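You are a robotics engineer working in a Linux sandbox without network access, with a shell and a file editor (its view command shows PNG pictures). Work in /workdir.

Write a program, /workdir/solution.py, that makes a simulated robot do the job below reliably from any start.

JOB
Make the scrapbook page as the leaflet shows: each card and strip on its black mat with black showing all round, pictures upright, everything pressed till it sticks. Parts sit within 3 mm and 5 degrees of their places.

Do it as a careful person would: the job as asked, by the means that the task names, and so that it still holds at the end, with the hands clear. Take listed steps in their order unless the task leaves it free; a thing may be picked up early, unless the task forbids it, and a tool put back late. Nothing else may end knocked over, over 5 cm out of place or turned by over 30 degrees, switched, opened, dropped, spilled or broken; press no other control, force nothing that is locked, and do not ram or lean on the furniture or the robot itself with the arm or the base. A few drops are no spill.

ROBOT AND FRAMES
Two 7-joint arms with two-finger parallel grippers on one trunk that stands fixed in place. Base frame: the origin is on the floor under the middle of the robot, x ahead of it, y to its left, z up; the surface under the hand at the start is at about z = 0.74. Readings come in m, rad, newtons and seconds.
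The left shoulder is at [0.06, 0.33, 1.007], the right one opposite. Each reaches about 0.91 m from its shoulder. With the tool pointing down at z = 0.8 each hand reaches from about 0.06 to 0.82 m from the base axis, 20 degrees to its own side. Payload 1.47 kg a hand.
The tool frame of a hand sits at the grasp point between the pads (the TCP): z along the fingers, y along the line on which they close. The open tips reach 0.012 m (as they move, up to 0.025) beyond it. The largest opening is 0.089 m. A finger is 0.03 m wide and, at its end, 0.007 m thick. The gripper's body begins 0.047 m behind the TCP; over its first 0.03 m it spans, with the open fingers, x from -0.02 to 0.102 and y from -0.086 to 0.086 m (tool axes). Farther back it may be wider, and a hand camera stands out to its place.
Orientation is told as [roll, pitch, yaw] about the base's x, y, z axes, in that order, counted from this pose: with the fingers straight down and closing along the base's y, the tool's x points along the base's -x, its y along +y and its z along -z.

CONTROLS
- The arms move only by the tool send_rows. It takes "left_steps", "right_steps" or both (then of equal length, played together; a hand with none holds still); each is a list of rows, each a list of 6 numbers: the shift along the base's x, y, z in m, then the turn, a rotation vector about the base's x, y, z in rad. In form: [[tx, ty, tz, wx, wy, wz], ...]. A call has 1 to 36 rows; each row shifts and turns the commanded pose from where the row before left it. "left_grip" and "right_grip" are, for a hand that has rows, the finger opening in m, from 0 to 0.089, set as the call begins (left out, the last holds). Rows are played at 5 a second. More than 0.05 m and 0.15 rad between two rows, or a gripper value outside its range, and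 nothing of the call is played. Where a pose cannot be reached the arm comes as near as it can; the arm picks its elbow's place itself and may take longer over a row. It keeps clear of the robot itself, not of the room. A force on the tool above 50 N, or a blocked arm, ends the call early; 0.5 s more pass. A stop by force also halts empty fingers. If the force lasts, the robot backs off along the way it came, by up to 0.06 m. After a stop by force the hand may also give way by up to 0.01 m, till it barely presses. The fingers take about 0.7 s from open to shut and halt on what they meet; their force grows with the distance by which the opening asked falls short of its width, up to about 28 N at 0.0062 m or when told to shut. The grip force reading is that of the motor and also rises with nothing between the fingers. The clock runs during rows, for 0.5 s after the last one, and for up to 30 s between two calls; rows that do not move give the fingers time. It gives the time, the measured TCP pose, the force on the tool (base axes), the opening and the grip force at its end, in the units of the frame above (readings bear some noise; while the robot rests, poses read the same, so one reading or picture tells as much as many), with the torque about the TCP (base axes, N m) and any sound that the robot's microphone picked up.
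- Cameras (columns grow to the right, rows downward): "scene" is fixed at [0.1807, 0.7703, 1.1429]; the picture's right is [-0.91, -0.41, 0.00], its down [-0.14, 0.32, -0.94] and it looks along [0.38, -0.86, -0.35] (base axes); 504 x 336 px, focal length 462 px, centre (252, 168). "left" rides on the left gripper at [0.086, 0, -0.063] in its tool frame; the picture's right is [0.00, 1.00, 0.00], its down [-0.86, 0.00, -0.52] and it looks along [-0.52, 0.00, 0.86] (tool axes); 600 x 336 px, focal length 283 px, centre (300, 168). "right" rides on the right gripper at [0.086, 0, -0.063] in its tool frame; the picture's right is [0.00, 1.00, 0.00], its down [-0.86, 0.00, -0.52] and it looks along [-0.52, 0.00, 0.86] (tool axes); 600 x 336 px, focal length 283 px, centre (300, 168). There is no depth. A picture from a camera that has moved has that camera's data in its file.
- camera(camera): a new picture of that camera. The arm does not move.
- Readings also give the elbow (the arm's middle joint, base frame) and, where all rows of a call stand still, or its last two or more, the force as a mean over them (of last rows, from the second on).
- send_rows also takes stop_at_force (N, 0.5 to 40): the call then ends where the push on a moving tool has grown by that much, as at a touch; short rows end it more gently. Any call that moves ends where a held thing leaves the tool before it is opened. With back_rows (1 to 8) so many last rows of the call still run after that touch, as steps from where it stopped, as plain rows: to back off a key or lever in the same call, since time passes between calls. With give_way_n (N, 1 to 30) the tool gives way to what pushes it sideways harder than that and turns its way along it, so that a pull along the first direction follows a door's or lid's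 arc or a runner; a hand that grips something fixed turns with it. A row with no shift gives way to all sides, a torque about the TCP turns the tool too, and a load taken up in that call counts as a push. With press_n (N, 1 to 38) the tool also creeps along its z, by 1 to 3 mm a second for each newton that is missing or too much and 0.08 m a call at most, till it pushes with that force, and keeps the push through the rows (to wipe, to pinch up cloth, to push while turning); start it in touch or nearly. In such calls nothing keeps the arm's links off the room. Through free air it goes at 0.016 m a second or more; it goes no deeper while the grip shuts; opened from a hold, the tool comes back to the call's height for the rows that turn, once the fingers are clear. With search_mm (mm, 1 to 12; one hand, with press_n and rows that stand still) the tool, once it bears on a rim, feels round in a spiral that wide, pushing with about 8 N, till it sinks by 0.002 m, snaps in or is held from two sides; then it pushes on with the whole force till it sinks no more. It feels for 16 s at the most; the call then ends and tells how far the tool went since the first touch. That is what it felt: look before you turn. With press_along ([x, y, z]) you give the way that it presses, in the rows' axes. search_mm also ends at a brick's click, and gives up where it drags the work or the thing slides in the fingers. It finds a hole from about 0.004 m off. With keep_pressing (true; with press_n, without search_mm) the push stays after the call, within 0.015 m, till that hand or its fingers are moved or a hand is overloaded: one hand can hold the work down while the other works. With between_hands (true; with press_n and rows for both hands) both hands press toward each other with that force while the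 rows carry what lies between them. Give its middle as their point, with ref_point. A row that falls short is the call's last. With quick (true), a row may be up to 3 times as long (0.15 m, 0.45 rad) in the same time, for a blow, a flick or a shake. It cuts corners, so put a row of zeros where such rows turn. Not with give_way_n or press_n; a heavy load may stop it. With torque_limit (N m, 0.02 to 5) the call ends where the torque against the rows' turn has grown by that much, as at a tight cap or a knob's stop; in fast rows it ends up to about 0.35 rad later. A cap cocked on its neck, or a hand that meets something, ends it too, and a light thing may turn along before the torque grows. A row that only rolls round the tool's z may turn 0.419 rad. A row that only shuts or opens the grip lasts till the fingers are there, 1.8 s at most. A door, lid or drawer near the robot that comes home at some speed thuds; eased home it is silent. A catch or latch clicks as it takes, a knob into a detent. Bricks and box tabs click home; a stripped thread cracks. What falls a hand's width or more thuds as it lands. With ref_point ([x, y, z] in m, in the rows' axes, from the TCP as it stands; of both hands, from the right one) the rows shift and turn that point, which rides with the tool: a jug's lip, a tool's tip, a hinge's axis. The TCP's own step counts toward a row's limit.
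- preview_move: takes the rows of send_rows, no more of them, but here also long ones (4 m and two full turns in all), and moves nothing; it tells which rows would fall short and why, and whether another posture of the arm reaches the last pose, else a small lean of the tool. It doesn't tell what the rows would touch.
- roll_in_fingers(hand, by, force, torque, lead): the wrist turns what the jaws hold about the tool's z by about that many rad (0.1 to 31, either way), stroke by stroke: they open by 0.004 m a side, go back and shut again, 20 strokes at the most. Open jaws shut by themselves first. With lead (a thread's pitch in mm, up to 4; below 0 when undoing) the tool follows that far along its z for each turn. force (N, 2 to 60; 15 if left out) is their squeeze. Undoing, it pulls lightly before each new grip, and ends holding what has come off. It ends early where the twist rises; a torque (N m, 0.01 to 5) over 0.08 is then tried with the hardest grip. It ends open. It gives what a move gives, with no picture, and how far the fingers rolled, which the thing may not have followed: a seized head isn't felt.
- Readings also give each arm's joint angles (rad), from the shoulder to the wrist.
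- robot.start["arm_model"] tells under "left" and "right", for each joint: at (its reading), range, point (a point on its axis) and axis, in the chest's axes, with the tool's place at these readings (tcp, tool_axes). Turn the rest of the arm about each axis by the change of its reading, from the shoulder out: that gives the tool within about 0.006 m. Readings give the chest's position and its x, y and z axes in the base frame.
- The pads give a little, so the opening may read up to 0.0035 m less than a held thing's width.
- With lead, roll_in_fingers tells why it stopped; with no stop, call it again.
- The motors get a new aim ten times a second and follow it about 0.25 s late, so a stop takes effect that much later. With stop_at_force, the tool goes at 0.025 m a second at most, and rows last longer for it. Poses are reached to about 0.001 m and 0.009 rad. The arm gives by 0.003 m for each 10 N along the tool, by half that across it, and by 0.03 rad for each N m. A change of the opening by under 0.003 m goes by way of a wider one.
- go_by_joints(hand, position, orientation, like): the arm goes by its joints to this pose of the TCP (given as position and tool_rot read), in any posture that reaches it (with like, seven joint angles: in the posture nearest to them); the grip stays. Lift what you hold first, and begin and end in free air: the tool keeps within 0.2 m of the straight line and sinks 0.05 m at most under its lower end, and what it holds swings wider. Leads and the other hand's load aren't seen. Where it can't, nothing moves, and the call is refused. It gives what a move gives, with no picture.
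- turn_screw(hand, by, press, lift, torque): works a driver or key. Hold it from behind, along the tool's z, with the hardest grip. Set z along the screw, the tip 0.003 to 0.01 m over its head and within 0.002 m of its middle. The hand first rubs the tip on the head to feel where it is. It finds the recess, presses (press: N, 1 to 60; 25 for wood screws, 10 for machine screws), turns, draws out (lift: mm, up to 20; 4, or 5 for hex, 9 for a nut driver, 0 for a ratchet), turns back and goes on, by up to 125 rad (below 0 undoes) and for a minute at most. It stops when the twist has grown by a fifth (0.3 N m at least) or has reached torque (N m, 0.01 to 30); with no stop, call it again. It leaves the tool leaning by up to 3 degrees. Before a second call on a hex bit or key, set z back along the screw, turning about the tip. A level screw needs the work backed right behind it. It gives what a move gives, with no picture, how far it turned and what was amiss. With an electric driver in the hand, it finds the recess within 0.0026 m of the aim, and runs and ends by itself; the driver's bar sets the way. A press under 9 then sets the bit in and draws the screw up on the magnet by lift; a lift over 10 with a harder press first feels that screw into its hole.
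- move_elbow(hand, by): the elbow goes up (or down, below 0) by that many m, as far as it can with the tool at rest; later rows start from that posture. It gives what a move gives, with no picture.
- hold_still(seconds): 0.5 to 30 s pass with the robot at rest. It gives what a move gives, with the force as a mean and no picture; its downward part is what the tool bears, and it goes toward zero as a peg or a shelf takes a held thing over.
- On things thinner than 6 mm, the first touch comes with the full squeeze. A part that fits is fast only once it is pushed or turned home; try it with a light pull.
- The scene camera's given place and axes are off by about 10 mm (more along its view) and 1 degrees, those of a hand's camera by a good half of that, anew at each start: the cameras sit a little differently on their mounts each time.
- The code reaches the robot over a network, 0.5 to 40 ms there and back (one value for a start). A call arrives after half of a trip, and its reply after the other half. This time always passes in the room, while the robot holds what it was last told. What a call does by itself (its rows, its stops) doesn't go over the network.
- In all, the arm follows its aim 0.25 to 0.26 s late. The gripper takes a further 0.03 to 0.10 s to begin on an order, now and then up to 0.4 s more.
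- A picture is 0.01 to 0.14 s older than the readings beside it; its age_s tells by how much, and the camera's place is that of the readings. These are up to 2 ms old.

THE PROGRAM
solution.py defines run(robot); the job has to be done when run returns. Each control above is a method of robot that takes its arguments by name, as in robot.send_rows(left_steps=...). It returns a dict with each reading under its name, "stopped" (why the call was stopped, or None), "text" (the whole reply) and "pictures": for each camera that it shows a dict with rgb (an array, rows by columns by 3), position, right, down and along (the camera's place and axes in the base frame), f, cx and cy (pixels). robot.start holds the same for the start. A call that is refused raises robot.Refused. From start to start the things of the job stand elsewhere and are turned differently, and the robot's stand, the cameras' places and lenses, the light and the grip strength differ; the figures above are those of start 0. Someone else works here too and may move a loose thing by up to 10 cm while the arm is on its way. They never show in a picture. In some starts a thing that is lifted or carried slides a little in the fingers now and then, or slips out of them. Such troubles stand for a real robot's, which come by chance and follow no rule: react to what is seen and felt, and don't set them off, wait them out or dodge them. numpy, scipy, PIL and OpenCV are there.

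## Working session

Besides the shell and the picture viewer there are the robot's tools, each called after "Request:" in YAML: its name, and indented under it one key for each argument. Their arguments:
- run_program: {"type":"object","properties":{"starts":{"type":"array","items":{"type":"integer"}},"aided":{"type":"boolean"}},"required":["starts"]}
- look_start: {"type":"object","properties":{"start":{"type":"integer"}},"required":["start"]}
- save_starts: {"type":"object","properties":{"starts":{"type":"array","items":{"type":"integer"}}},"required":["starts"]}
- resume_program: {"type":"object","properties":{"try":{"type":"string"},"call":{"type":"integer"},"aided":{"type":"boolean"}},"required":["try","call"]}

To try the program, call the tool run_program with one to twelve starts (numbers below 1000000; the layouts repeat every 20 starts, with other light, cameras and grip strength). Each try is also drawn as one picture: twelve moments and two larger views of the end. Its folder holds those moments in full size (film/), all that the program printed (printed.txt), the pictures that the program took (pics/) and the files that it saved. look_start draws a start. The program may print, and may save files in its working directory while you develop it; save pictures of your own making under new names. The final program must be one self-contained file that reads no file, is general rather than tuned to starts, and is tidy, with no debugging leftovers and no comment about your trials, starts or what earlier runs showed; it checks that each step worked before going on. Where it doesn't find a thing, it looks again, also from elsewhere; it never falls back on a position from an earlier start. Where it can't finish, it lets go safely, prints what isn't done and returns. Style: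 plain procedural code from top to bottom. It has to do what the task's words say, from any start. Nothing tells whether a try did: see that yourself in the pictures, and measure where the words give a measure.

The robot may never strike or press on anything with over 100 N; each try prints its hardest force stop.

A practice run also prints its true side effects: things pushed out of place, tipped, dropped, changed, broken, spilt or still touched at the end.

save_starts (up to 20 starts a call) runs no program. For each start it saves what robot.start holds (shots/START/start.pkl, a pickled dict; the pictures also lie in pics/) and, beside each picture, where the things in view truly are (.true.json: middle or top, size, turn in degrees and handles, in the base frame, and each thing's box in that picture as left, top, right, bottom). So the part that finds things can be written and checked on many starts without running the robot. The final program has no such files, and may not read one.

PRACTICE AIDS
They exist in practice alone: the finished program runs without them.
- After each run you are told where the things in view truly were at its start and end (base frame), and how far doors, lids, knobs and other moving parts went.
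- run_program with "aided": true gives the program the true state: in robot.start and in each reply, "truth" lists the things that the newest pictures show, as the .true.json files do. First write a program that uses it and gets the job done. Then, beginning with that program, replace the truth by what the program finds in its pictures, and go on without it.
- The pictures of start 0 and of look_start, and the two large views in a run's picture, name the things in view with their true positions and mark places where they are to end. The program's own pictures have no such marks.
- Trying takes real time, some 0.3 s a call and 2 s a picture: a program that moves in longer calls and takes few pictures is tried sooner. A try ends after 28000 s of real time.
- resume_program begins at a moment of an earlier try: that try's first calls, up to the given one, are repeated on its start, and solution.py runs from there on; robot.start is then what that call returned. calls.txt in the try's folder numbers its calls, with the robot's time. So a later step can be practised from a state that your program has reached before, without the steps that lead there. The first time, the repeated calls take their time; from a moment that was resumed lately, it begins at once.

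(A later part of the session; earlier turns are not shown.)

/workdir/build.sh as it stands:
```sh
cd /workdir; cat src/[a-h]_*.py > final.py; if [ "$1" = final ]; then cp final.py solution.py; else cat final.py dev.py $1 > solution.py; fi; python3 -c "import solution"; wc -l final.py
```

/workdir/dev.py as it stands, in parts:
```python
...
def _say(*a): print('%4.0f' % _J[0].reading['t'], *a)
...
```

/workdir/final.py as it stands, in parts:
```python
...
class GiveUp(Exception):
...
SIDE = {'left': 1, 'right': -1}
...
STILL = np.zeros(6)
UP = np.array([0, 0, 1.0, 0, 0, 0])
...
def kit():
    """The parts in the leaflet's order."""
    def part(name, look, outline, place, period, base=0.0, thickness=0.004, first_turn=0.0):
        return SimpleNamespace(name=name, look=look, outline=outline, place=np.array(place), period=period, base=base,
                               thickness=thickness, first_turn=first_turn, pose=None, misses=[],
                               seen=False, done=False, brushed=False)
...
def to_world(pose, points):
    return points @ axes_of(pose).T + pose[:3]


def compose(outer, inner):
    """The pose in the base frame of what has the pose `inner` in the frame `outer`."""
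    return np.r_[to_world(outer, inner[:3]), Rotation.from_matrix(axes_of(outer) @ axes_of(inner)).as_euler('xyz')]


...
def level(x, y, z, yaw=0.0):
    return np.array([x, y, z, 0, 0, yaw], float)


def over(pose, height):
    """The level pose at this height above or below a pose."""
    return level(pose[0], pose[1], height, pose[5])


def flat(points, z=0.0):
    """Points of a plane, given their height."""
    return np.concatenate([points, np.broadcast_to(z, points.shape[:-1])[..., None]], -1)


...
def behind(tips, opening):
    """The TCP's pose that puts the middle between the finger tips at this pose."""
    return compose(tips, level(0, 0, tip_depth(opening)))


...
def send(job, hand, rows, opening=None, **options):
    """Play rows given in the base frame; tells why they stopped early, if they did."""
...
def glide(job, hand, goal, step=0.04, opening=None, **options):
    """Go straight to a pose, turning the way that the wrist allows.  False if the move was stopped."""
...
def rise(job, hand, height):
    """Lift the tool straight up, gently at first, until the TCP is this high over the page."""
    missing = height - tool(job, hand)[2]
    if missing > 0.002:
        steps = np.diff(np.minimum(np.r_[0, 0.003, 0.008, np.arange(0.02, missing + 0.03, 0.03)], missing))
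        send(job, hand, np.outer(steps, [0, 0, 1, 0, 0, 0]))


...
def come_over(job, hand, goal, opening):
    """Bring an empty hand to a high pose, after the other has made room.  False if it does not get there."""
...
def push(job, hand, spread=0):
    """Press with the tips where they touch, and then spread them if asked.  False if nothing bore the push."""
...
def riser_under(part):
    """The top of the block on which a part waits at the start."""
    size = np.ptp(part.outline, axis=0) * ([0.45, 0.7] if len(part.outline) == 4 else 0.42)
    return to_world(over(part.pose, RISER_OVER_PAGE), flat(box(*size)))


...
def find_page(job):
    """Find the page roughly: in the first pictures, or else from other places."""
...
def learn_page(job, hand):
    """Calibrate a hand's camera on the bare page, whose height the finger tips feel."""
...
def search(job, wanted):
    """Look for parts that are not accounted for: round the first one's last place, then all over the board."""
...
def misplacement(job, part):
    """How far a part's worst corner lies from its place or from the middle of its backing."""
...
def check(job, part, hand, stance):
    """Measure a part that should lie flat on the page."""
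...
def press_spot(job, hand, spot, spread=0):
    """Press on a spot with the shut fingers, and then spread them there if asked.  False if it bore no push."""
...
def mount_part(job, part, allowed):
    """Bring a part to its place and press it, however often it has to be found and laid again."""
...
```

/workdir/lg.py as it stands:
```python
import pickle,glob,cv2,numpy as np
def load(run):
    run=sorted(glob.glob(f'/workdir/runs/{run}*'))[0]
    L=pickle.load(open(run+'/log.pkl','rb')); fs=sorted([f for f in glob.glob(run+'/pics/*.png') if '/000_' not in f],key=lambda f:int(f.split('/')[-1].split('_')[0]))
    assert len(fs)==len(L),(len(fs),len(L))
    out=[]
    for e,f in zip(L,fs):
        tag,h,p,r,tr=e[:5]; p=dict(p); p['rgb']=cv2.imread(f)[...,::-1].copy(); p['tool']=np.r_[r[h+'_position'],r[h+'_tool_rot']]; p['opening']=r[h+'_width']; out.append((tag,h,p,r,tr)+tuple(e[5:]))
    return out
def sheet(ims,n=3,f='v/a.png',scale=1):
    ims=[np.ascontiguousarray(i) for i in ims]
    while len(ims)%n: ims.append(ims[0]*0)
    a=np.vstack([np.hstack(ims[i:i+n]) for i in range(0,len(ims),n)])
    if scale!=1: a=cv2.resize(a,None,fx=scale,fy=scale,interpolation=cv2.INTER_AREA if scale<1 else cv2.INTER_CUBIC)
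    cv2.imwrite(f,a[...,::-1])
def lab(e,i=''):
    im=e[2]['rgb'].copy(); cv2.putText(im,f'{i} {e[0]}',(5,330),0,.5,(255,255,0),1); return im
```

Request:
run_program:
  starts: [41,52,55]
  aided: true

```text
start 41: the program ran to its end; ended at 3180 s after 2206 calls; force stops 0; side effects: none; picture: runs/054_start41/film.png
truly, at the start (base frame, m): thin black strip middle [0.42, 0.135, 0.756], turned 0.0 degrees; orange pattern strip middle [0.42, 0.08, 0.756], turned 0.0 degrees; small black mat middle [0.495, -0.442, 0.756], turned -90.0 degrees; small beach print middle [0.495, -0.328, 0.756], turned -90.0 degrees; small black mat middle [0.385, -0.442, 0.756], turned -90.0 degrees; motto card middle [0.385, -0.328, 0.756], turned -90.0 degrees; small black mat middle [0.275, -0.442, 0.756], turned -90.0 degrees; small hills print middle [0.275, -0.328, 0.756], turned -90.0 degrees; broad black strip middle [0.42, 0.264, 0.756], turned 0.0 degrees; grey marbled band middle [0.42, 0.196, 0.756], turned 0.0 degrees; gold chipboard star middle [0.262, 0.095, 0.757], turned -90.0 degrees; brown chipboard compass middle [0.26, 0.165, 0.756], turned -90.0 degrees; red chipboard aeroplane middle [0.26, 0.235, 0.757], turned -90.0 degrees; polka-dot album page middle [0.38, -0.11, 0.747], turned -90.0 degrees; pink project board middle [0.38, -0.11, 0.747], turned -90.0 degrees; scrapbook page leaflet middle [0.712, -0.187, 0.873], turned -88.0 degrees
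truly, at the end (base frame, m): thin black strip middle [0.422, 0.136, 0.756], turned 0.0 degrees; orange pattern strip middle [0.422, 0.081, 0.756], turned 0.0 degrees; small black mat middle [0.497, -0.441, 0.756], turned -90.0 degrees; small beach print middle [0.497, -0.327, 0.756], turned -90.0 degrees; small black mat middle [0.387, -0.441, 0.756], turned -90.0 degrees; motto card middle [0.387, -0.327, 0.756], turned -90.0 degrees; small black mat middle [0.277, -0.441, 0.756], turned -90.0 degrees; small hills print middle [0.277, -0.327, 0.756], turned -90.0 degrees; broad black strip middle [0.421, 0.265, 0.756], turned 0.0 degrees; grey marbled band middle [0.421, 0.197, 0.756], turned 0.0 degrees; gold chipboard star middle [0.263, 0.096, 0.757], turned -90.0 degrees; brown chipboard compass middle [0.261, 0.166, 0.756], turned -90.0 degrees; red chipboard aeroplane middle [0.511, -0.222, 0.751], turned -89.0 degrees
Not done: left mat, middle mat, right mat, broad black strip, thin black strip, beach print, motto card, hills print, grey band, orange strip, compass, star

start 52: the program ran to its end; ended at 3105 s after 2115 calls; force stops 0; side effects: none; picture: runs/054_start52/film.png
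truly, at the start (base frame, m): thin black strip middle [0.52, 0.185, 0.756], turned 0.0 degrees; orange pattern strip middle [0.52, 0.13, 0.756], turned 0.0 degrees; small black mat middle [0.595, -0.392, 0.756], turned -90.0 degrees; small beach print middle [0.595, -0.278, 0.756], turned -90.0 degrees; small black mat middle [0.485, -0.392, 0.756], turned -90.0 degrees; motto card middle [0.485, -0.278, 0.756], turned -90.0 degrees; small black mat middle [0.375, -0.392, 0.756], turned -90.0 degrees; small hills print middle [0.375, -0.278, 0.756], turned -90.0 degrees; broad black strip middle [0.52, 0.314, 0.756], turned 0.0 degrees; grey marbled band middle [0.52, 0.246, 0.756], turned 0.0 degrees; gold chipboard star middle [0.362, 0.145, 0.757], turned -90.0 degrees; brown chipboard compass middle [0.36, 0.215, 0.756], turned -90.0 degrees; red chipboard aeroplane middle [0.36, 0.285, 0.757], turned -90.0 degrees; polka-dot album page middle [0.48, -0.06, 0.747], turned -90.0 degrees; pink project board middle [0.48, -0.06, 0.747], turned -90.0 degrees; scrapbook page leaflet middle [0.81, -0.024, 0.873], turned -92.0 degrees
truly, at the end (base frame, m): thin black strip middle [0.522, 0.186, 0.756], turned 0.0 degrees; orange pattern strip middle [0.522, 0.131, 0.756], turned 0.0 degrees; small black mat middle [0.598, -0.391, 0.756], turned -90.0 degrees; small beach print middle [0.598, -0.277, 0.756], turned -90.0 degrees; small black mat middle [0.488, -0.391, 0.756], turned -90.0 degrees; motto card middle [0.488, -0.277, 0.756], turned -90.0 degrees; small black mat middle [0.378, -0.391, 0.756], turned -90.0 degrees; small hills print middle [0.378, -0.277, 0.756], turned -90.0 degrees; broad black strip middle [0.521, 0.315, 0.756], turned 0.0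 degrees; grey marbled band middle [0.522, 0.247, 0.756], turned 0.0 degrees; gold chipboard star middle [0.364, 0.146, 0.757], turned -90.0 degrees; brown chipboard compass middle [0.362, 0.216, 0.756], turned -90.0 degrees; red chipboard aeroplane middle [0.612, -0.17, 0.751], turned -91.0 degrees
Not done: left mat, middle mat, right mat, broad black strip, thin black strip, beach print, motto card, hills print, grey band, orange strip, compass, star

start 55: the program ran to its end; ended at 2910 s after 1951 calls; force stops 0; side effects: none; picture: runs/054_start55/film.png
truly, at the start (base frame, m): thin black strip middle [0.52, 0.235, 0.756], turned 0.0 degrees; orange pattern strip middle [0.52, 0.18, 0.756], turned 0.0 degrees; small black mat middle [0.595, -0.342, 0.756], turned -90.0 degrees; small beach print middle [0.595, -0.228, 0.756], turned -90.0 degrees; small black mat middle [0.485, -0.342, 0.756], turned -90.0 degrees; motto card middle [0.485, -0.228, 0.756], turned -90.0 degrees; small black mat middle [0.375, -0.342, 0.756], turned -90.0 degrees; small hills print middle [0.375, -0.228, 0.756], turned -90.0 degrees; broad black strip middle [0.52, 0.364, 0.756], turned 0.0 degrees; grey marbled band middle [0.52, 0.296, 0.756], turned 0.0 degrees; gold chipboard star middle [0.362, 0.195, 0.757], turned -90.0 degrees; brown chipboard compass middle [0.36, 0.265, 0.756], turned -90.0 degrees; red chipboard aeroplane middle [0.36, 0.335, 0.757], turned -90.0 degrees; polka-dot album page middle [0.48, -0.01, 0.747], turned -90.0 degrees; pink project board middle [0.48, -0.01, 0.747], turned -90.0 degrees; scrapbook page leaflet middle [0.783, -0.106, 0.873], turned -93.0 degrees
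truly, at the end (base frame, m): thin black strip middle [0.521, 0.236, 0.756], turned 0.0 degrees; orange pattern strip middle [0.522, 0.181, 0.756], turned 0.0 degrees; small black mat middle [0.598, -0.34, 0.756], turned -90.0 degrees; small beach print middle [0.598, -0.226, 0.756], turned -90.0 degrees; small black mat middle [0.488, -0.341, 0.756], turned -90.0 degrees; motto card middle [0.488, -0.227, 0.756], turned -90.0 degrees; small black mat middle [0.378, -0.341, 0.756], turned -90.0 degrees; small hills print middle [0.378, -0.227, 0.756], turned -90.0 degrees; broad black strip middle [0.521, 0.365, 0.756], turned 0.0 degrees; grey marbled band middle [0.521, 0.297, 0.756], turned 0.0 degrees; gold chipboard star middle [0.363, 0.196, 0.757], turned -90.0 degrees; brown chipboard compass middle [0.361, 0.266, 0.756], turned -90.0 degrees; red chipboard aeroplane middle [0.61, -0.122, 0.75], turned -90.0 degrees
Not done: left mat, middle mat, right mat, broad black strip, thin black strip, beach print, motto card, hills print, grey band, orange strip, compass, star
```

```bash
cd /workdir; for d in runs/054_*; do echo $d; grep -n -E "RES|STOP|SOUND|FAIL|Stopped" $d/out.txt | cut -c1-200 | head -40; grep touch $d/out.txt | awk '{printf "%s ",$4}' | cut -c1-400; echo; done
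```

```text
runs/054_start41
22: 155    STOP stopped in row 12 (right hand): the held thing left the tool [ 67.5   2.7  50.9  -0.1   0.  -90.5]
41: 233 RES   not seen (-90, 0) #20 [  78.  -102.    87.5  -23. ] tilt 76
44: 245 RES   rub 0.012 False
48: 250 RES   not seen (-90, 0) #22 [  68.  -100.    97.5 -105. ] tilt 102
51: 263 RES   rub 0.024 True
55: 268 RES   not seen (-90, 0) #24 [123.  -80.   -0.5 156. ]
121: 512 RES   not seen (-90, 0.25) #43 [  73.  -115.   103.5    0. ] tilt 7
124: 527 RES   rub 0.012 True
128: 532 RES   not seen (-90, 0.25) #45 [  74.  -114.   101.5   -7. ] tilt 18
131: 546 RES   rub 0.024 True
134: 549 RES notok (-90, 0.25) True [  2.1  -0.9  -0.2  -0.    0.  -11.6]
135: 549 RES remount
376:1421 RES   not seen (-90, 0.25) #108 [  76.  -118.   105.5    0. ] tilt 9
379:1436 RES   rub 0.012 True
382:1439 RES notok (-90, 0.25) True [ 1.6 -0.3 -0.1 -0.  -0.  -2.2]
392:1472 RES   not seen (-90, 0.25) #112 [  74.  -113.   103.5   -4. ] tilt 8
395:1486 RES   rub 0.012 True
398:1488 RES notok (-90, 0.25) True [-0.1  1.2  0.1 -0.  -0.  -2.2]
402:1498 RES notok (-90, 0.25) True [-0.   0.1  0.1 -0.  -0.   0. ]
406:1507 RES notok (-90, 0.25) True [-0.  0.  0. -0. -0. -0.]
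410:1517 RES notok (-90, 0.25) True [-0. -0. -0. -0. -0.  0.]
418:1541 RES notok (-90, 0.25) True [-0.   0.   0.  -0.  -0.  -0.1]
425:1560 RES notok (-90, -0.25) True [ 0.   0.   0.  -0.  -0.   0.1]
429:1570 RES notok (-90, -0.25) True [-0.  0.  0. -0. -0. -0.]
437:1593 RES notok (-90, -0.25) True [-0. -0. -0. -0. -0. -0.]
482:1754 RES remount
683:2472 RES   not seen (-90, -0.25) #186 [ 181.  -113.   101.5  -10. ] tilt 3
684:2477    STOP stopped in row 4 (right hand): the held thing left the tool; [ 127.7 -116.4   35.1  -14.1   -0.1  -89.6]
687:2485 RES   rub 0.012 True
690:2487 RES notok (-90, -0.25) True [ -2.7  -1.6  -0.    0.8  -0.  -12.4]
691:2487 RES remount
879:3176 RES [(-90, 0.25), (-90, -0.25), (-45, 0.25), (-45, 0)] [45, 45, 45, 45] [3, 1, 0, 0]
-0.4 -0.3 -0.1 28.3 20.3 -0.4 -1.0 -1.3 -1.1 -0.9 -1.2 -1.2 -1.1 -1.0 -1.1 -1.1 -1.0 -1.0 -1.1 -1.2 -0.9 -1.1 -1.2 -1.3 -1.3 -1.0 -1.2 -0.9 -1.0 -1.0 -1.1 -1.0 -1.2 -1.1 -1.1 -1.1 -1.1 -1.1 -0.8 -1.1 -1.3 -0.9 -1.1 -1.2 -0.9 -1.1 -1.1 -1.1 -1.0 -0.9 -1.3 -1.1 -0.9 -1.2 -0.1 -0.3 -0.2 -0.5 -0.4 -0.1 -0.4 -0.3 -0.4 -0.5 -0.4 -0.3 -0.2 -0.2 -0.3 -0.9 -1.0 -1.0 -1.2 -1.0 -1.1 -1.1 -1.0 -1.1 -0.9 -0.9 

runs/054_start52
103: 482 RES   not seen (-90, -0.25) #37 [ 179.  -114.   102.5    1. ] tilt 5
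106: 498 RES   rub 0.012 True
109: 500 RES notok (-90, -0.25) True [ 0.9  0.6 -0.  -0.   0.   1.4]
211: 870 RES   not seen (-45, 0.25) #64 [  95.  -149.   104.5    8. ] tilt 19
214: 885 RES   rub 0.012 True
217: 887 RES notok (-45, 0.25) True [ 2.5 -0.3 -0.1  0.9 -0.1 13.5]
218: 887 RES remount
389:1519 RES   not seen (-90, -0.25) #111 [ 178.  -114.    99.5    2. ] tilt 7
392:1535 RES   rub 0.012 True
395:1537 RES notok (-90, -0.25) True [-3.1 -1.  -0.  -0.  -0.   1.7]
396:1537 RES remount
501:1916 RES   not seen (-45, 0.25) #140 [  91.  -149.   103.5    0. ] tilt 9
504:1929 RES   rub 0.012 True
507:1932 RES notok (-45, 0.25) True [ 0.7 -0.2  0.1 -0.  -0.  -1.2]
828:3100 RES [(-90, 0.25), (-90, -0.25), (-45, 0.25), (-45, 0)] [45, 45, 45, 45] [0, 2, 2, 0]
-0.4 -0.4 -0.3 0.0 -0.7 -0.9 -1.0 -1.0 -0.9 -1.0 -1.1 -0.9 -1.1 -0.9 -1.0 -0.9 -1.0 -0.8 -1.0 -0.9 -1.1 -0.9 -0.9 -0.9 -0.9 -1.1 -1.0 -1.0 -0.9 -0.9 -1.1 -1.1 -1.0 -1.0 -1.0 -0.9 -0.9 -1.2 -1.0 -1.0 -0.9 -1.2 -0.9 -1.1 -0.9 -0.9 -0.9 -0.8 -0.8 -1.0 -0.9 -1.0 -0.2 -0.2 0.1 -0.1 -0.4 -0.1 -0.3 -0.2 -0.2 -0.3 -0.1 -0.3 -0.2 -0.1 -0.3 -1.1 -0.9 -1.1 -1.0 -0.8 -1.0 -0.8 -1.0 -0.8 -1.1 -1.2 -0.8 -0.9 -1

runs/054_start55
22: 151    STOP stopped in row 1 (left hand): the held thing left the tool;  [ 127.  -106.4   51.1    0.2    0.2   90. ]
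606:2312 RES   not seen (-90, -0.25) #161 [ 179.  -114.   102.5    1. ] tilt 6
609:2326 RES   rub 0.012 True
612:2328 RES notok (-90, -0.25) True [-0.7 -0.1  0.  -0.   0.   0.1]
769:2905 RES [(-90, 0.25), (-90, -0.25), (-45, 0.25), (-45, 0)] [45, 45, 45, 45] [0, 1, 0, 0]
-0.4 -0.4 -0.1 -0.9 -0.9 -0.9 -0.9 -0.8 -0.9 -1.0 -0.8 -1.0 -0.8 -0.9 -0.9 -0.9 -1.0 -0.8 -0.9 -0.9 -1.0 -0.9 -1.0 -1.1 -0.8 -0.9 -1.0 -0.8 -0.8 -0.9 -0.9 -0.9 -0.9 -1.0 -0.9 -1.0 -1.0 -1.0 -1.3 -1.1 -1.1 -0.9 -0.8 -0.9 -0.9 -0.9 -1.2 -1.1 -0.1 -0.1 -0.1 -0.2 -0.2 -0.1 -0.4 -0.2 -0.3 -0.2 -0.3 -0.3 -0.2 -0.3 -0.3 -1.0 -0.9 -0.9 -0.9 -0.9 -1.0 -0.8 -1.0 -1.0 -1.0 -0.9 -1.1 -1.1 -1.0 -1.0 -1.0 -1.1 
```

```bash
cd /workdir && sed -n '392,445p' runs/054_start41/out.txt | grep -E "touch|press|#" | cut -c1-120; python3 - <<'EOF'
from final import *
import pickle
L=pickle.load(open('runs/054_start41/log2.pkl','rb'))
for i in range(108,124): print(i,[(t['centre'],t['tilt'],t['foot_top_z']) for t in L[i][5] if 'album' in t['name']])
for k in (10,12):
    p=kit()[k]; o=np.float32(p.outline*1000); res=[]
    for t in range(-90,91,5):
        best=None
        for du in np.arange(-6,6.1,.5):
            for dv in np.arange(-8,8.1,.5):
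                c=to_world(level(du,dv,0,np.radians(t)),flat(np.array([(x,y) for x in(-15,15) for y in (-5,-2.5,0,2.5,5)],float)))
                if cv2.pointPolygonTest(o,(du,dv),True)<1.5: continue
                m=min(-cv2.pointPolygonTest(o,(x,y),True) for x,y,_ in c)
                if best is None or m>best[0]: best=(round(m,1),t,du,dv)
        res.append(best)
    print(p.name,[tuple(map(float,r)) for r in res])
EOF
```

```text
1472 RES   not seen (-90, 0.25) #112 [  74.  -113.   103.5   -4. ] tilt 8
1479    touch True 2.5
1482    pressing [1.0, 0.5, 15.4]
1488   #113 check aeroplane [ 128.1 -114.6   -1.4   -1.1    0.1   -3.9] | [ 127.  -115.     3.5   -4. ] tilt 1
1494    touch True 2.5
1498   #114 check aeroplane [ 128.1 -114.5   -1.3   -1.1    0.1   -3.8] | [ 127.  -115.     3.5   -4. ] tilt 1
1504    touch True 2.9
1507   #115 check aeroplane [ 128.1 -114.5   -1.3   -1.1    0.1   -3.9] | [ 127.  -114.     3.5   -4. ] tilt 1
1514    touch True 2.6
1517   #116 check aeroplane [ 128.1 -114.5   -1.3   -1.1    0.1   -3.9] | [ 127.  -114.     3.5   -4. ] tilt 1
1523    touch True 2.4
1526    pressing [0.3, -0.5, 15.6]
1530   #117 check aeroplane [ 128.1 -114.5   -1.3   -1.2    0.    -3.8] | [ 127.  -114.     3.5   -4. ] tilt 1
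1537    touch True 2.8
1541   #118 check aeroplane [ 128.1 -114.5   -1.3   -1.2    0.    -3.9] | [ 127.  -114.     3.5   -4. ] tilt 1
1547    touch True 2.5
1550   #119 check aeroplane [ 128.  -114.6   -1.4   -1.2    0.    -3.9] | [ 127.  -114.     3.5   -4. ] tilt 1
1556    touch True 2.7
1560   #120 check aeroplane [ 128.1 -114.6   -1.3   -1.3    0.    -3.8] | [ 128.  -115.     3.5   -4. ] tilt 1
1566    touch True 2.5
1570   #121 check aeroplane [ 128.1 -114.6   -1.3   -1.3    0.    -3.9] | [ 128.  -114.     3.5   -4. ] tilt 1
1576    touch True 2.4
1579    pressing [-3.9, 0.0, 16.0]
1583   #122 check aeroplane [ 128.1 -114.6   -1.3   -1.3    0.    -3.8] | [ 128.  -113.     3.5   -4. ] tilt 1
1589    touch True 2.9
1593   #123 check aeroplane [ 128.1 -114.6   -1.3   -1.3    0.    -3.8] | [ 128.  -113.     3.5   -4. ] tilt 1
1599    touch True 2.4
1602    pressing [-4.7, -0.5, 16.9]
1606   #124 check aeroplane [ 128.1 -114.6   -1.4   -1.3   -0.    -3.8] | [ 128.  -113.     3.5   -4. ] tilt 1
1613    touch True 2.4
1616    pressing [-1.6, -0.2, 16.1]
1620   #125 check aeroplane [ 128.2 -114.8   -1.5   -1.3   -0.    -3.8] | [ 128.  -113.    -0.5   -4. ]
108 [([0.382, -0.109, 0.747], 0, [0.746, 0.748])]
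109 [([0.38, -0.109, 0.747], 0, [0.746, 0.748])]
110 [([0.38, -0.109, 0.747], 0, [0.746, 0.748])]
111 [([0.381, -0.11, 0.749], 1, [0.746, 0.752])]
112 [([0.381, -0.11, 0.749], 1, [0.746, 0.752])]
113 [([0.381, -0.11, 0.749], 1, [0.746, 0.752])]
114 [([0.381, -0.11, 0.749], 1, [0.746, 0.752])]
115 [([0.381, -0.111, 0.749], 1, [0.746, 0.752])]
116 [([0.381, -0.111, 0.749], 1, [0.746, 0.752])]
117 [([0.381, -0.111, 0.749], 1, [0.746, 0.752])]
118 [([0.381, -0.111, 0.749], 1, [0.746, 0.752])]
119 [([0.381, -0.111, 0.749], 1, [0.746, 0.752])]
120 [([0.381, -0.11, 0.749], 1, [0.746, 0.752])]
121 [([0.381, -0.111, 0.749], 1, [0.746, 0.752])]
122 [([0.382, -0.111, 0.749], 1, [0.746, 0.752])]
123 [([0.382, -0.111, 0.749], 1, [0.746, 0.752])]
aeroplane [(-0.9, -90.0, -6.0, -0.5), (-0.7, -85.0, 5.0, -0.5), (-0.8, -80.0, -1.0, -2.0), (-0.4, -75.0, -2.5, -2.5), (-0.0, -70.0, -1.5, -3.5), (0.8, -65.0, -1.0, -5.0), (1.5, -60.0, -0.5, -3.0), (2.0, -55.0, 0.0, -1.5), (1.9, -50.0, -0.5, 0.0), (2.0, -45.0, -0.5, 1.5), (2.0, -40.0, -0.5, 3.0), (2.0, -35.0, -0.5, 4.5), (1.5, -30.0, 0.5, 5.0), (0.3, -25.0, -6.0, 0.0), (0.0, -20.0, -5.0, 0.5), (1.3, -15.0, -0.5, -8.0), (2.7, -10.0, -0.5, -8.0), (4.0, -5.0, -0.5, -8.0), (5.1, 0.0, 0.0, -8.0), (4.0, 5.0, 0.5, -8.0), (2.7, 10.0, 0.5, -8.0), (1.3, 15.0, 0.5, -8.0), (0.0, 20.0, 5.0, 0.5), (0.3, 25.0, 6.0, 0.0), (1.5, 30.0, -0.5, 5.0), (2.0, 35.0, 0.5, 4.5), (2.0, 40.0, 0.5, 3.0), (2.0, 45.0, 0.5, 1.5), (1.9, 50.0, 1.0, 0.5), (2.0, 55.0, 0.0, -1.5), (1.5, 60.0, 0.5, -3.0), (0.8, 65.0, 1.0, -5.0), (-0.0, 70.0, 1.5, -3.5), (-0.4, 75.0, 2.5, -2.5), (-0.8, 80.0, 4.0, -2.0), (-0.7, 85.0, 5.0, -1.0), (-0.9, 90.0, -6.0, -0.5)]
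star [(2.3, -90.0, -6.0, 0.0), (1.9, -85.0, -6.0, -1.5), (0.8, -80.0, -6.0, -1.5), (-0.3, -75.0, 0.0, -2.5), (-0.1, -70.0, 1.5, -2.0), (0.8, -65.0, 6.0, 2.5), (2.0, -60.0, 6.0, 3.0), (3.2, -55.0, 6.0, 4.0), (2.7, -50.0, 6.0, 5.0), (1.7, -45.0, 6.0, 5.0), (0.8, -40.0, 6.0, 5.5), (0.6, -35.0, -4.0, -8.0), (1.3, -30.0, -3.0, -8.0), (2.3, -25.0, -3.0, -8.0), (3.5, -20.0, -2.5, -8.0), (3.2, -15.0, -2.5, -8.0), (2.1, -10.0, -2.5, -8.0), (0.9, -5.0, -2.0, -8.0), (0.0, 0.0, -1.0, 8.0), (0.9, 5.0, -2.0, 8.0), (2.1, 10.0, -2.5, 8.0), (3.2, 15.0, -2.5, 8.0), (3.5, 20.0, -2.5, 8.0), (2.3, 25.0, -3.0, 8.0), (1.3, 30.0, -3.0, 8.0), (0.6, 35.0, -4.0, 8.0), (0.8, 40.0, 6.0, -5.5), (1.7, 45.0, 6.0, -5.0), (2.7, 50.0, 6.0, -5.0), (3.2, 55.0, 6.0, -4.0), (2.0, 60.0, 6.0, -3.0), (0.8, 65.0, 6.0, -2.5), (-0.1, 70.0, 1.5, 2.0), (-0.3, 75.0, 0.0, 2.5), (0.8, 80.0, -6.0, 1.5), (1.9, 85.0, -6.0, 1.5), (2.3, 90.0, -6.0, 0.0)]
```

```bash
cd /workdir && cat > xc7.py <<'EOF'

def _setup(job):
    find_page(job); [learn_page(job, h) for h in SIDE]; search(job, job.parts); job.risers = [riser_under(p) for p in job.parts if p.seen]
def _tz(job, h, part):
    r = job.robot.camera(camera=h); _TR[0] = r.get('truth'); key = part.name.split()[0]
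    c = [t for t in _TR[0] if key in t['name']]
    return c and (c[0]['centre'], c[0]['yaw'], c[0]['tilt'])
def _ps(job, h, spot):
    glide(job, h, behind(spot, 0) + UP * .004, opening=0)
    glide(job, h, behind(spot, 0) - UP * .004, .001, stop_at_force=2); ok = push(job, h); rise(job, h, spot[2] + .045); return ok
def make_page(job):
    _setup(job); rng = np.random.default_rng(int(job.hands['left'].mount[0] * 1e7) % 1000)
    for k in (11, 12, 10): mount_part(job, job.parts[k], .0025)
    V = [(12, 'right', -90, 0, 0), (11, 'left', 90, 0, 0), (12, 'right', -90, -.006, 0), (10, 'right', -135, 0, .001)]; N = [0] * 4; E = [0] * 4
    try:
      for block in range(8):
        k = block % 4; i, h, turn, du, dv = V[k]; part = job.parts[i]; there = False
        for n in range(30):
            spot = compose(over(part.pose, 0), level(*rng.uniform(-.0007, .0007, 2) + [du, dv], part.thickness, np.radians(turn)))
            if not there: come_over(job, h, over(spot, .08), 0); there = True
            ok = _ps(job, h, spot); t = _tz(job, h, part); N[k] += 1; bad = not t or t[0][2] > .748 + .006 or t[2]
            if bad: E[k] += 1; _say('RES EVENT', V[k], n, ok, t)
            if bad or n % 10 == 9:
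                check(job, part, h, spot)
                for spread in (.012, .024):
                    if not part.seen: press_spot(job, h, spot, spread); check(job, part, h, spot); _say('RES   rub', spread, part.seen)
                if not part.seen or misplacement(job, part) > .0035: _say('RES remount'); mount_part(job, part, .0025); there = False
                else: glide(job, h, over(spot, .05), opening=0); send(job, h, [STILL] * 3)
    finally: _say('RES', V, N, E)
EOF
sh build.sh xc7.py
```

```text
1168 final.py
```

Request:
run_program:
  starts: [41,52,55]
  aided: true

```text
start 41: the program ran to its end; ended at 2557 s after 1902 calls; force stops 0; side effects: none; picture: runs/055_start41/film.png
truly, at the start (base frame, m): thin black strip middle [0.42, 0.135, 0.756], turned 0.0 degrees; orange pattern strip middle [0.42, 0.08, 0.756], turned 0.0 degrees; small black mat middle [0.495, -0.442, 0.756], turned -90.0 degrees; small beach print middle [0.495, -0.328, 0.756], turned -90.0 degrees; small black mat middle [0.385, -0.442, 0.756], turned -90.0 degrees; motto card middle [0.385, -0.328, 0.756], turned -90.0 degrees; small black mat middle [0.275, -0.442, 0.756], turned -90.0 degrees; small hills print middle [0.275, -0.328, 0.756], turned -90.0 degrees; broad black strip middle [0.42, 0.264, 0.756], turned 0.0 degrees; grey marbled band middle [0.42, 0.196, 0.756], turned 0.0 degrees; gold chipboard star middle [0.262, 0.095, 0.757], turned -90.0 degrees; brown chipboard compass middle [0.26, 0.165, 0.756], turned -90.0 degrees; red chipboard aeroplane middle [0.26, 0.235, 0.757], turned -90.0 degrees; polka-dot album page middle [0.38, -0.11, 0.747], turned -90.0 degrees; pink project board middle [0.38, -0.11, 0.747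], turned -90.0 degrees; scrapbook page leaflet middle [0.712, -0.187, 0.873], turned -88.0 degrees
truly, at the end (base frame, m): thin black strip middle [0.421, 0.135, 0.756], turned 0.0 degrees; orange pattern strip middle [0.421, 0.08, 0.756], turned 0.0 degrees; small black mat middle [0.496, -0.442, 0.756], turned -90.0 degrees; small beach print middle [0.496, -0.328, 0.756], turned -90.0 degrees; small black mat middle [0.386, -0.442, 0.756], turned -90.0 degrees; motto card middle [0.386, -0.328, 0.756], turned -90.0 degrees; small black mat middle [0.276, -0.442, 0.756], turned -90.0 degrees; small hills print middle [0.276, -0.328, 0.756], turned -90.0 degrees; broad black strip middle [0.421, 0.264, 0.756], turned 0.0 degrees; grey marbled band middle [0.421, 0.196, 0.756], turned 0.0 degrees; gold chipboard star middle [0.26, -0.22, 0.75], turned -90.0 degrees; brown chipboard compass middle [0.259, 0.002, 0.75], turned -90.0 degrees; red chipboard aeroplane middle [0.51, -0.223, 0.751], turned -89.0 degrees
Not done: left mat, middle mat, right mat, broad black strip, thin black strip, beach print, motto card, hills print, grey band, orange strip

start 52: the program ran to its end; ended at 745 s after 419 calls; force stops 0; side effects: none; picture: runs/055_start52/film.png
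truly, at the start (base frame, m): thin black strip middle [0.52, 0.185, 0.756], turned 0.0 degrees; orange pattern strip middle [0.52, 0.13, 0.756], turned 0.0 degrees; small black mat middle [0.595, -0.392, 0.756], turned -90.0 degrees; small beach print middle [0.595, -0.278, 0.756], turned -90.0 degrees; small black mat middle [0.485, -0.392, 0.756], turned -90.0 degrees; motto card middle [0.485, -0.278, 0.756], turned -90.0 degrees; small black mat middle [0.375, -0.392, 0.756], turned -90.0 degrees; small hills print middle [0.375, -0.278, 0.756], turned -90.0 degrees; broad black strip middle [0.52, 0.314, 0.756], turned 0.0 degrees; grey marbled band middle [0.52, 0.246, 0.756], turned 0.0 degrees; gold chipboard star middle [0.362, 0.145, 0.757], turned -90.0 degrees; brown chipboard compass middle [0.36, 0.215, 0.756], turned -90.0 degrees; red chipboard aeroplane middle [0.36, 0.285, 0.757], turned -90.0 degrees; polka-dot album page middle [0.48, -0.06, 0.747], turned -90.0 degrees; pink project board middle [0.48, -0.06, 0.747], turned -90.0 degrees; scrapbook page leaflet middle [0.81, -0.024, 0.873], turned -92.0 degrees
truly, at the end (base frame, m): thin black strip middle [0.52, 0.185, 0.756], turned 0.0 degrees; orange pattern strip middle [0.52, 0.13, 0.756], turned 0.0 degrees; small black mat middle [0.595, -0.392, 0.756], turned -90.0 degrees; small beach print middle [0.595, -0.278, 0.756], turned -90.0 degrees; small black mat middle [0.485, -0.392, 0.756], turned -90.0 degrees; motto card middle [0.485, -0.278, 0.756], turned -90.0 degrees; small black mat middle [0.375, -0.392, 0.756], turned -90.0 degrees; small hills print middle [0.375, -0.278, 0.756], turned -90.0 degrees; broad black strip middle [0.52, 0.314, 0.756], turned 0.0 degrees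; grey marbled band middle [0.52, 0.246, 0.756], turned 0.0 degrees; red chipboard aeroplane middle [0.36, 0.285, 0.757], turned -90.0 degrees
Not done: left mat, middle mat, right mat, broad black strip, thin black strip, beach print, motto card, hills print, grey band, orange strip, aeroplane

start 55: the program ran to its end; ended at 1810 s after 1334 calls; force stops 0; side effects: none; picture: runs/055_start55/film.png
truly, at the start (base frame, m): thin black strip middle [0.52, 0.235, 0.756], turned 0.0 degrees; orange pattern strip middle [0.52, 0.18, 0.756], turned 0.0 degrees; small black mat middle [0.595, -0.342, 0.756], turned -90.0 degrees; small beach print middle [0.595, -0.228, 0.756], turned -90.0 degrees; small black mat middle [0.485, -0.342, 0.756], turned -90.0 degrees; motto card middle [0.485, -0.228, 0.756], turned -90.0 degrees; small black mat middle [0.375, -0.342, 0.756], turned -90.0 degrees; small hills print middle [0.375, -0.228, 0.756], turned -90.0 degrees; broad black strip middle [0.52, 0.364, 0.756], turned 0.0 degrees; grey marbled band middle [0.52, 0.296, 0.756], turned 0.0 degrees; gold chipboard star middle [0.362, 0.195, 0.757], turned -90.0 degrees; brown chipboard compass middle [0.36, 0.265, 0.756], turned -90.0 degrees; red chipboard aeroplane middle [0.36, 0.335, 0.757], turned -90.0 degrees; polka-dot album page middle [0.48, -0.01, 0.747], turned -90.0 degrees; pink project board middle [0.48, -0.01, 0.747], turned -90.0 degrees; scrapbook page leaflet middle [0.783, -0.106, 0.873], turned -93.0 degrees
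truly, at the end (base frame, m): thin black strip middle [0.521, 0.235, 0.756], turned 0.0 degrees; orange pattern strip middle [0.521, 0.18, 0.756], turned 0.0 degrees; small black mat middle [0.596, -0.341, 0.756], turned -90.0 degrees; small beach print middle [0.596, -0.227, 0.756], turned -90.0 degrees; small black mat middle [0.486, -0.342, 0.756], turned -90.0 degrees; motto card middle [0.486, -0.228, 0.756], turned -90.0 degrees; small black mat middle [0.376, -0.342, 0.756], turned -90.0 degrees; small hills print middle [0.376, -0.228, 0.756], turned -90.0 degrees; broad black strip middle [0.521, 0.364, 0.756], turned 0.0 degrees; grey marbled band middle [0.521, 0.296, 0.756], turned 0.0 degrees; gold chipboard star middle [0.365, -0.121, 0.754], turned -90.0 degrees; brown chipboard compass middle [0.347, 0.099, 0.754], turned -90.0 degrees; red chipboard aeroplane middle [0.599, -0.125, 0.751], turned -90.0 degrees
Not done: left mat, middle mat, right mat, broad black strip, thin black strip, beach print, motto card, hills print, grey band, orange strip, star
```

```bash
cd /workdir; for d in runs/055_*; do echo $d; grep -n -E "RES|STOP|SOUND|FAIL|Stopped" $d/out.txt | cut -c1-250 | head -40; done
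```

```text
runs/055_start41
116: 671 RES EVENT (11, 'left', 90, 0, 0) 14 True ([0.257, -0.001, 0.77], -89.0, 3)
124: 694 RES   rub 0.012 True
185:1138 RES EVENT (10, 'right', -135, 0, 0.001) 4 True ([0.51, -0.224, 0.77], -90.0, 10)
193:1162 RES   rub 0.012 True
194:1162 RES remount
198:1184    STOP stopped in row 4 (right hand): the held thing left the tool; [ 126.3 -106.8   48.6    0.     0.1  -84.5]
199:1184  PICK FAILED 0.0307 0.0 None
387:2496 RES EVENT (10, 'right', -135, 0, 0.001) 26 True ([0.509, -0.223, 0.769], -89.0, 12)
395:2519 RES   rub 0.012 True
401:2553 RES [(12, 'right', -90, 0, 0), (11, 'left', 90, 0, 0), (12, 'right', -90, -0.006, 0), (10, 'right', -135, 0, 0.001)] [60, 60, 60, 60] [0, 1, 0, 2]
runs/055_start52
50: 241  PICK FAILED 0.0887 0.1 None
55: 275  PICK FAILED 0.0887 0.2 None
60: 309  PICK FAILED 0.0887 0.0 None
65: 340  PICK FAILED 0.0887 0.0 None
70: 374  PICK FAILED 0.0887 0.1 None
75: 408  PICK FAILED 0.0887 0.0 None
80: 444  PICK FAILED 0.0887 0.0 None
85: 478  PICK FAILED 0.0887 0.2 None
90: 512  PICK FAILED 0.0887 0.0 None
95: 552  PICK FAILED 0.0887 0.0 None
100: 588  PICK FAILED 0.0887 0.0 None
105: 622  PICK FAILED 0.0887 0.0 None
110: 648  PICK FAILED 0.0886 0.0 None
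113: 665  PICK FAILED 0.0887 0.0 None
118: 700  PICK FAILED 0.0887 0.0 None
123: 732  PICK FAILED 0.0887 0.1 None
125:Stopped: the aeroplane will not stay in its place
runs/055_start55
21: 147  PICK FAILED 0.0282 0.4 None
183:1182 RES EVENT (10, 'right', -135, 0, 0.001) 5 True ([0.609, -0.124, 0.77], -90.0, 4)
191:1207 RES   rub 0.012 True
192:1207 RES remount
244:1538 RES EVENT (12, 'right', -90, 0, 0) 5 True ([0.361, -0.12, 0.77], -90.0, 4)
253:1562 RES   rub 0.012 False
259:1580 RES   rub 0.024 False
260:1580 RES remount
331:1806 RES [(12, 'right', -90, 0, 0), (11, 'left', 90, 0, 0), (12, 'right', -90, -0.006, 0), (10, 'right', -135, 0, 0.001)] [36, 30, 30, 30] [1, 0, 0, 1]
332:Stopped: the star will not stay in its place
```

```bash
cd /workdir && sed -n '44,66p' runs/055_start52/out.txt | cut -c1-170; echo; sed -n '244,290p' runs/055_start55/out.txt | cut -c1-170
```

```text
 221    pressing [0.3, 0.0, 15.1]
 226   #20 check star [-123.4 -110.7   -0.     0.    -0.    -0.1] | [-122.9 -111.    -0.5    0. ]
 226  check star True off 1.0
 226 == done star [ 0.6 -0.7  0.   0.   0.  -0.1]
 226  plan aeroplane right 16 cost 8.0 tips [-121.9  353.2    3.5    0.     0.   -89.7] 
 241   #22 inspect aeroplane None | [-120.   345.     6.5    0. ]
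 241  PICK FAILED 0.0887 0.1 None
 248  refind True [495.8 -45.3 748.    0.    0.   -0.2]
 258   #24 search aeroplane [-121.6  345.6    4.4    0.     0.     0.1] | [-120.   345.     6.5    0. ]
 258  plan aeroplane right 4 cost 8.4 tips [-121.6  352.7    4.4    0.     0.    90.1] 
 275   #26 inspect aeroplane None | [-120.   345.     6.5    0. ]
 275  PICK FAILED 0.0887 0.2 None
 285  refind True [495.9 -45.3 748.    0.    0.   -0.2]
 294   #28 search aeroplane [-121.3  344.2    9.     6.1   -5.7   -0.5] | [-120.   345.     6.5    0. ]
 294  plan aeroplane right 12 LEAN1 cost 8.0 tips [-121.3  351.2    9.7    5.8    6.1  -89.9] 
 309   #30 inspect aeroplane None | [-120.   345.     6.5    0. ]
 309  PICK FAILED 0.0887 0.0 None
 315  refind True [495.7 -45.6 748.    0.    0.   -0.2]
 325   #32 search aeroplane [-121.4  345.4    5.6    0.    -0.     0.4] | [-120.   345.     6.5    0. ]
 325  plan aeroplane right 22 cost 8.6 tips [-121.4  345.3    5.6    0.     0.     0.4] 
 340   #34 inspect aeroplane None | [-120.   345.     6.5    0. ]
 340  PICK FAILED 0.0887 0.0 None
 348  refind True [495.7 -45.3 748.    0.    0.   -0.2]

1538 RES EVENT (12, 'right', -90, 0, 0) 5 True ([0.361, -0.12, 0.77], -90.0, 4)
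1540    PAGE NOT TRACKED #50
1543    PAGE NOT TRACKED #51
1543  check star False off 1.5
1549    touch True 3.4
1552    pressing [-0.7, -2.7, 17.1]
1558    PAGE NOT TRACKED #52
1562    PAGE NOT TRACKED #53
1562  check star False off 1.5
1562 RES   rub 0.012 False
1567    touch True 3.6
1570    pressing [-0.6, -0.1, 15.1]
1577    PAGE NOT TRACKED #54
1580    PAGE NOT TRACKED #55
1580  check star False off 1.5
1580 RES   rub 0.024 False
1580 RES remount
1584   #56 search star [-133.5 -111.1    4.3    0.    -0.    -0.3] | [-122.9 -110.     3.5   -1. ] tilt 1
1584  plan star right 22 cost 3.8 tips [-132.9 -112.9    4.3    0.     0.  -162.3] 
1592   #58 inspect star [-133.8 -111.2    4.     0.     0.1   -0.4] | [-122.9 -110.     3.5   -1. ] tilt 1
1598    settle True  [ 0.1 -0.  -0.3 -0.3]
1603  picked 0.0361 18.3 [  0.1  -1.9 -24.8   0.    0.1 161.7]
1607   #59 carry star [-126.3 -108.6    4.4   -0.3    0.6    0.3] | [-112.9 -110.     4.5    0. ] tilt 1
1609    settle True  [-0.4 -0.1  0.4 -0.2]
1611    settle False  [ 0.1 -0.2  2.9  0.1]
1611  laid [-124.1 -109.8    0.1] tip z 4.3 [-0.1, -0.6, 0.0]
1616   #60 check star [-127.7 -111.1    0.1    0.     0.     0.2] | [-110.9 -111.     3.5    0. ] tilt 1
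1616  check star True off 4.0
1616  plan star right 22 cost 3.9 tips [-127.1 -112.9    0.     0.     0.  -161.8] 
1624   #62 inspect star [-128.2 -111.2    3.     0.     0.1    0. ] | [-110.9 -111.     3.5    0. ] tilt 1
1627    settle True  [ 0.4  0.1 -0.2  0.3]
1632  picked 0.036 19.5 [ -0.3  -1.9 -25.4  -0.1   0.1 162.2]
1636   #63 carry star [-120.9 -109.2    5.4   -0.2    0.1   -0.1] | [-105.9 -110.     5.5    0. ]
1638    settle True  [ 0.4  0.   0.4 -0.1]
1640    settle False  [ 0.3 -0.1  2.2 -0.1]
1640  laid [-124.4 -110.    -0.1] tip z 3.9 [0.6, 0.1, 0.5]
1646   #64 check star [-126.9 -111.3    0.    -0.     0.     0.2] | [-108.9 -111.     3.5    0. ] tilt 1
1646  check star True off 3.3
1646  plan star right 22 cost 3.9 tips [-126.3 -113.2    0.     0.     0.  -161.8] 
1654   #66 inspect star [-127.9 -111.5    2.2    0.     0.1    0.1] | [-108.9 -111.     3.5    0. ] tilt 1
1657    settle True  [-0.3  0.2 -0.1 -0. ]
1664  picked 0.0358 18.3 [  0.4  -1.9 -26.3  -0.2   0.1 162. ]
1667   #67 carry star [-121.3 -110.2    4.7   -0.     0.1   -0.2] | [-104.9 -110.     5.5    0. ] tilt 1
1669    settle True  [ 0.   0.1  0.6 -0.1]
1671    settle False  [ 0.3 -0.3  1.3 -0.1]
1671  laid [-124.3 -110.    -0.1] tip z 3.8 [-0.2, -0.6, 0.1]
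1676   #68 check star [-125.9 -110.6    0.    -0.     0.     0.2] | [-107.9 -110.     3.5    0. ] tilt 1
```

```bash
cd /workdir && sed -n '1,44p' runs/055_start52/out.txt | cut -c1-170; grep learn runs/05[0-4]_start52/out.txt; python3 l2.py 055_start52 4 5 6 7 21 22
```

```text
  30    touch True -0.3
  32 learn left True [  1.9   2.7 -13.2  -6.3  10.9  19.6  -2.8] [479.3 -59.7 748.   -0.   -0.   -0.1]
  69    touch True -0.3
  70 learn right True [-10.7  -9.5 -27.8  -7.3  -9.5 -11.4  -0.6] [495.1 -44.9 748.   -0.   -0.   -0.3]
  83   #8 search broad black strip [ 39.4 374.4   5.4   0.    0.   90. ] | [ 40. 374.   6.  90.]
  83   #8 search thin black strip [ 39.4 245.1   5.6   0.    0.   90. ] | [ 40. 245.   6.  90.]
  83   #8 search grey band [ 39.3 305.9   6.8  -0.    0.   90. ] | [ 40. 306.   6.  90.]
  83   #8 search aeroplane [-121.9  346.2    3.5    0.    -0.     0.3] | [-120.   345.     6.5    0. ]
  83   #8 search compass [-121.6  275.6    4.7   -0.    -0.    -0. ] | [-120.  275.    6.    0.]
  83   #8 search star [-121.7  204.9    3.9    0.    -0.     0. ] | [-119.9  205.     6.5    0. ]
 108   #9 search left mat [ -21.8 -333.6    2.1    0.     0.    -0.1] | [   5. -332.    6.    0.]
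 108   #9 search middle mat [-133.2 -333.4    2.4    0.     0.1    0.1] | [-105. -332.    6.    0.]
 108   #9 search right mat [  89.9 -333.7    2.2    0.     0.    -0.2] | [ 115. -332.    6.    0.]
 108   #9 search beach print [  88.5 -217.7    6.4   -0.    -0.    -0. ] | [ 115. -218.    6.    0.]
 108   #9 search motto card [ -21.6 -217.3    6.8   -0.    -0.     0. ] | [   5. -218.    6.    0.]
 108   #9 search hills print [-131.8 -217.6    6.3   -0.     0.     0. ] | [-105. -218.    6.    0.]
 124   #10 search orange strip [ 39.6 190.1   6.   -0.    0.   90. ] | [ 40. 190.   6.  90.]
 124  plan compass left 16 cost 4.3 tips [-121.6  275.6    4.7    0.     0.   150. ] 
 133   #12 inspect compass [-121.1  275.     5.2    0.     0.     0.2] | [-120.  275.    6.    0.]
 137    settle True  [ 0.2  0.5  0.3 -0.1]
 142  picked 0.0354 21.9 [   0.3    0.   -25.4   -0.1    0.4 -150. ]
 146   #13 carry compass [-124.5  109.7    6.7    2.3   -0.3   -1.1] | [-124.  109.    7.    0.]
 148    settle True  [ 0.4  0.2 -0.3 -0.2]
 149    settle True  [-0.1  0.5  0.4  0.2]
 149  laid [-124.2  109.4    0.2] tip z 2.8 [-0.8, -0.6, 0.4]
 154   #14 check compass [-124.1  108.9   -0.    -0.     0.    -0.1] | [-124.  109.    0.    0.]
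 154  check compass True off 1.1
 165    touch True -0.6
 168    pressing [0.0, -0.1, 14.1]
 172   #15 check compass [-124.1  108.9    0.    -0.     0.    -0.1] | [-124.  109.    0.    0.]
 172  check compass True off 1.2
 172 == done compass [-0.1 -1.1  0.   0.   0.  -0.1]
 172  plan star left 10 cost 6.2 tips [-123.3  203.8    3.9    0.     0.   126. ] 
 180   #17 inspect star [-120.5  205.2    5.9    0.     0.     0.1] | [-119.9  205.     6.5    0. ]
 184    settle True  [-0.2 -0.4  0.5 -0.2]
 189  picked 0.0359 22.0 [   0.1   -1.9  -24.6    0.     0.  -126.2]
 194   #18 carry star [-123.9 -108.3    7.     0.3   -0.     0.1] | [-123.9 -108.     7.5    0. ]
 196    settle True  [-0.2 -0.2 -0.1  0.1]
 201    settle True  [-1.  -0.3  0.2  0.1]
 201  laid [-123.4 -110.5    0.1] tip z 1.4 [0.6, 0.5, 0.4]
 206   #19 check star [-123.5 -110.8   -0.     0.    -0.     0.1] | [-122.9 -111.    -0.5    0. ]
 206  check star True off 1.0
 218    touch True -0.0
 221    pressing [0.3, 0.0, 15.1]
runs/050_start52/out.txt:  32 learn left True [  1.8   2.8 -13.3  -6.4  10.9  19.7  -3. ] [479.3 -59.6 748.1   0.   -0.   -0.1]
runs/050_start52/out.txt:  69 learn right True [  2.5   2.2 -20.4  -8.5  -5.5 -18.9   0.1] [480.7 -58.9 747.8  -0.   -0.    0.2]
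runs/051_start52/out.txt:  32 learn left True [  1.7   2.6 -14.1  -7.4  11.3  18.3   0.5] [479.3 -59.5 748.   -0.    0.   -0. ]
runs/051_start52/out.txt:  68 learn right True [  2.5   2.2 -20.2  -8.7  -6.1 -18.6  -0.9] [480.8 -58.9 747.9  -0.   -0.    0.2]
runs/053_start52/out.txt:  31 learn left True [  1.9   2.6 -13.6  -7.   10.6  19.7  -1.5] [479.3 -59.6 748.1   0.   -0.   -0.1]
runs/053_start52/out.txt: 101 learn right True [  2.9   2.3 -20.3  -8.7  -7.  -15.8  -0.6] [480.8 -59.  748.   -0.   -0.    0. ]
runs/054_start52/out.txt:  32 learn left True [  1.8   2.4 -13.7  -6.9  11.1  17.6  -0.9] [479.4 -59.7 747.9  -0.   -0.    0. ]
runs/054_start52/out.txt: 101 learn right True [  2.6   2.3 -20.4  -8.7  -6.2 -18.2  -0.2] [480.8 -59.  747.9  -0.    0.    0.2]
```

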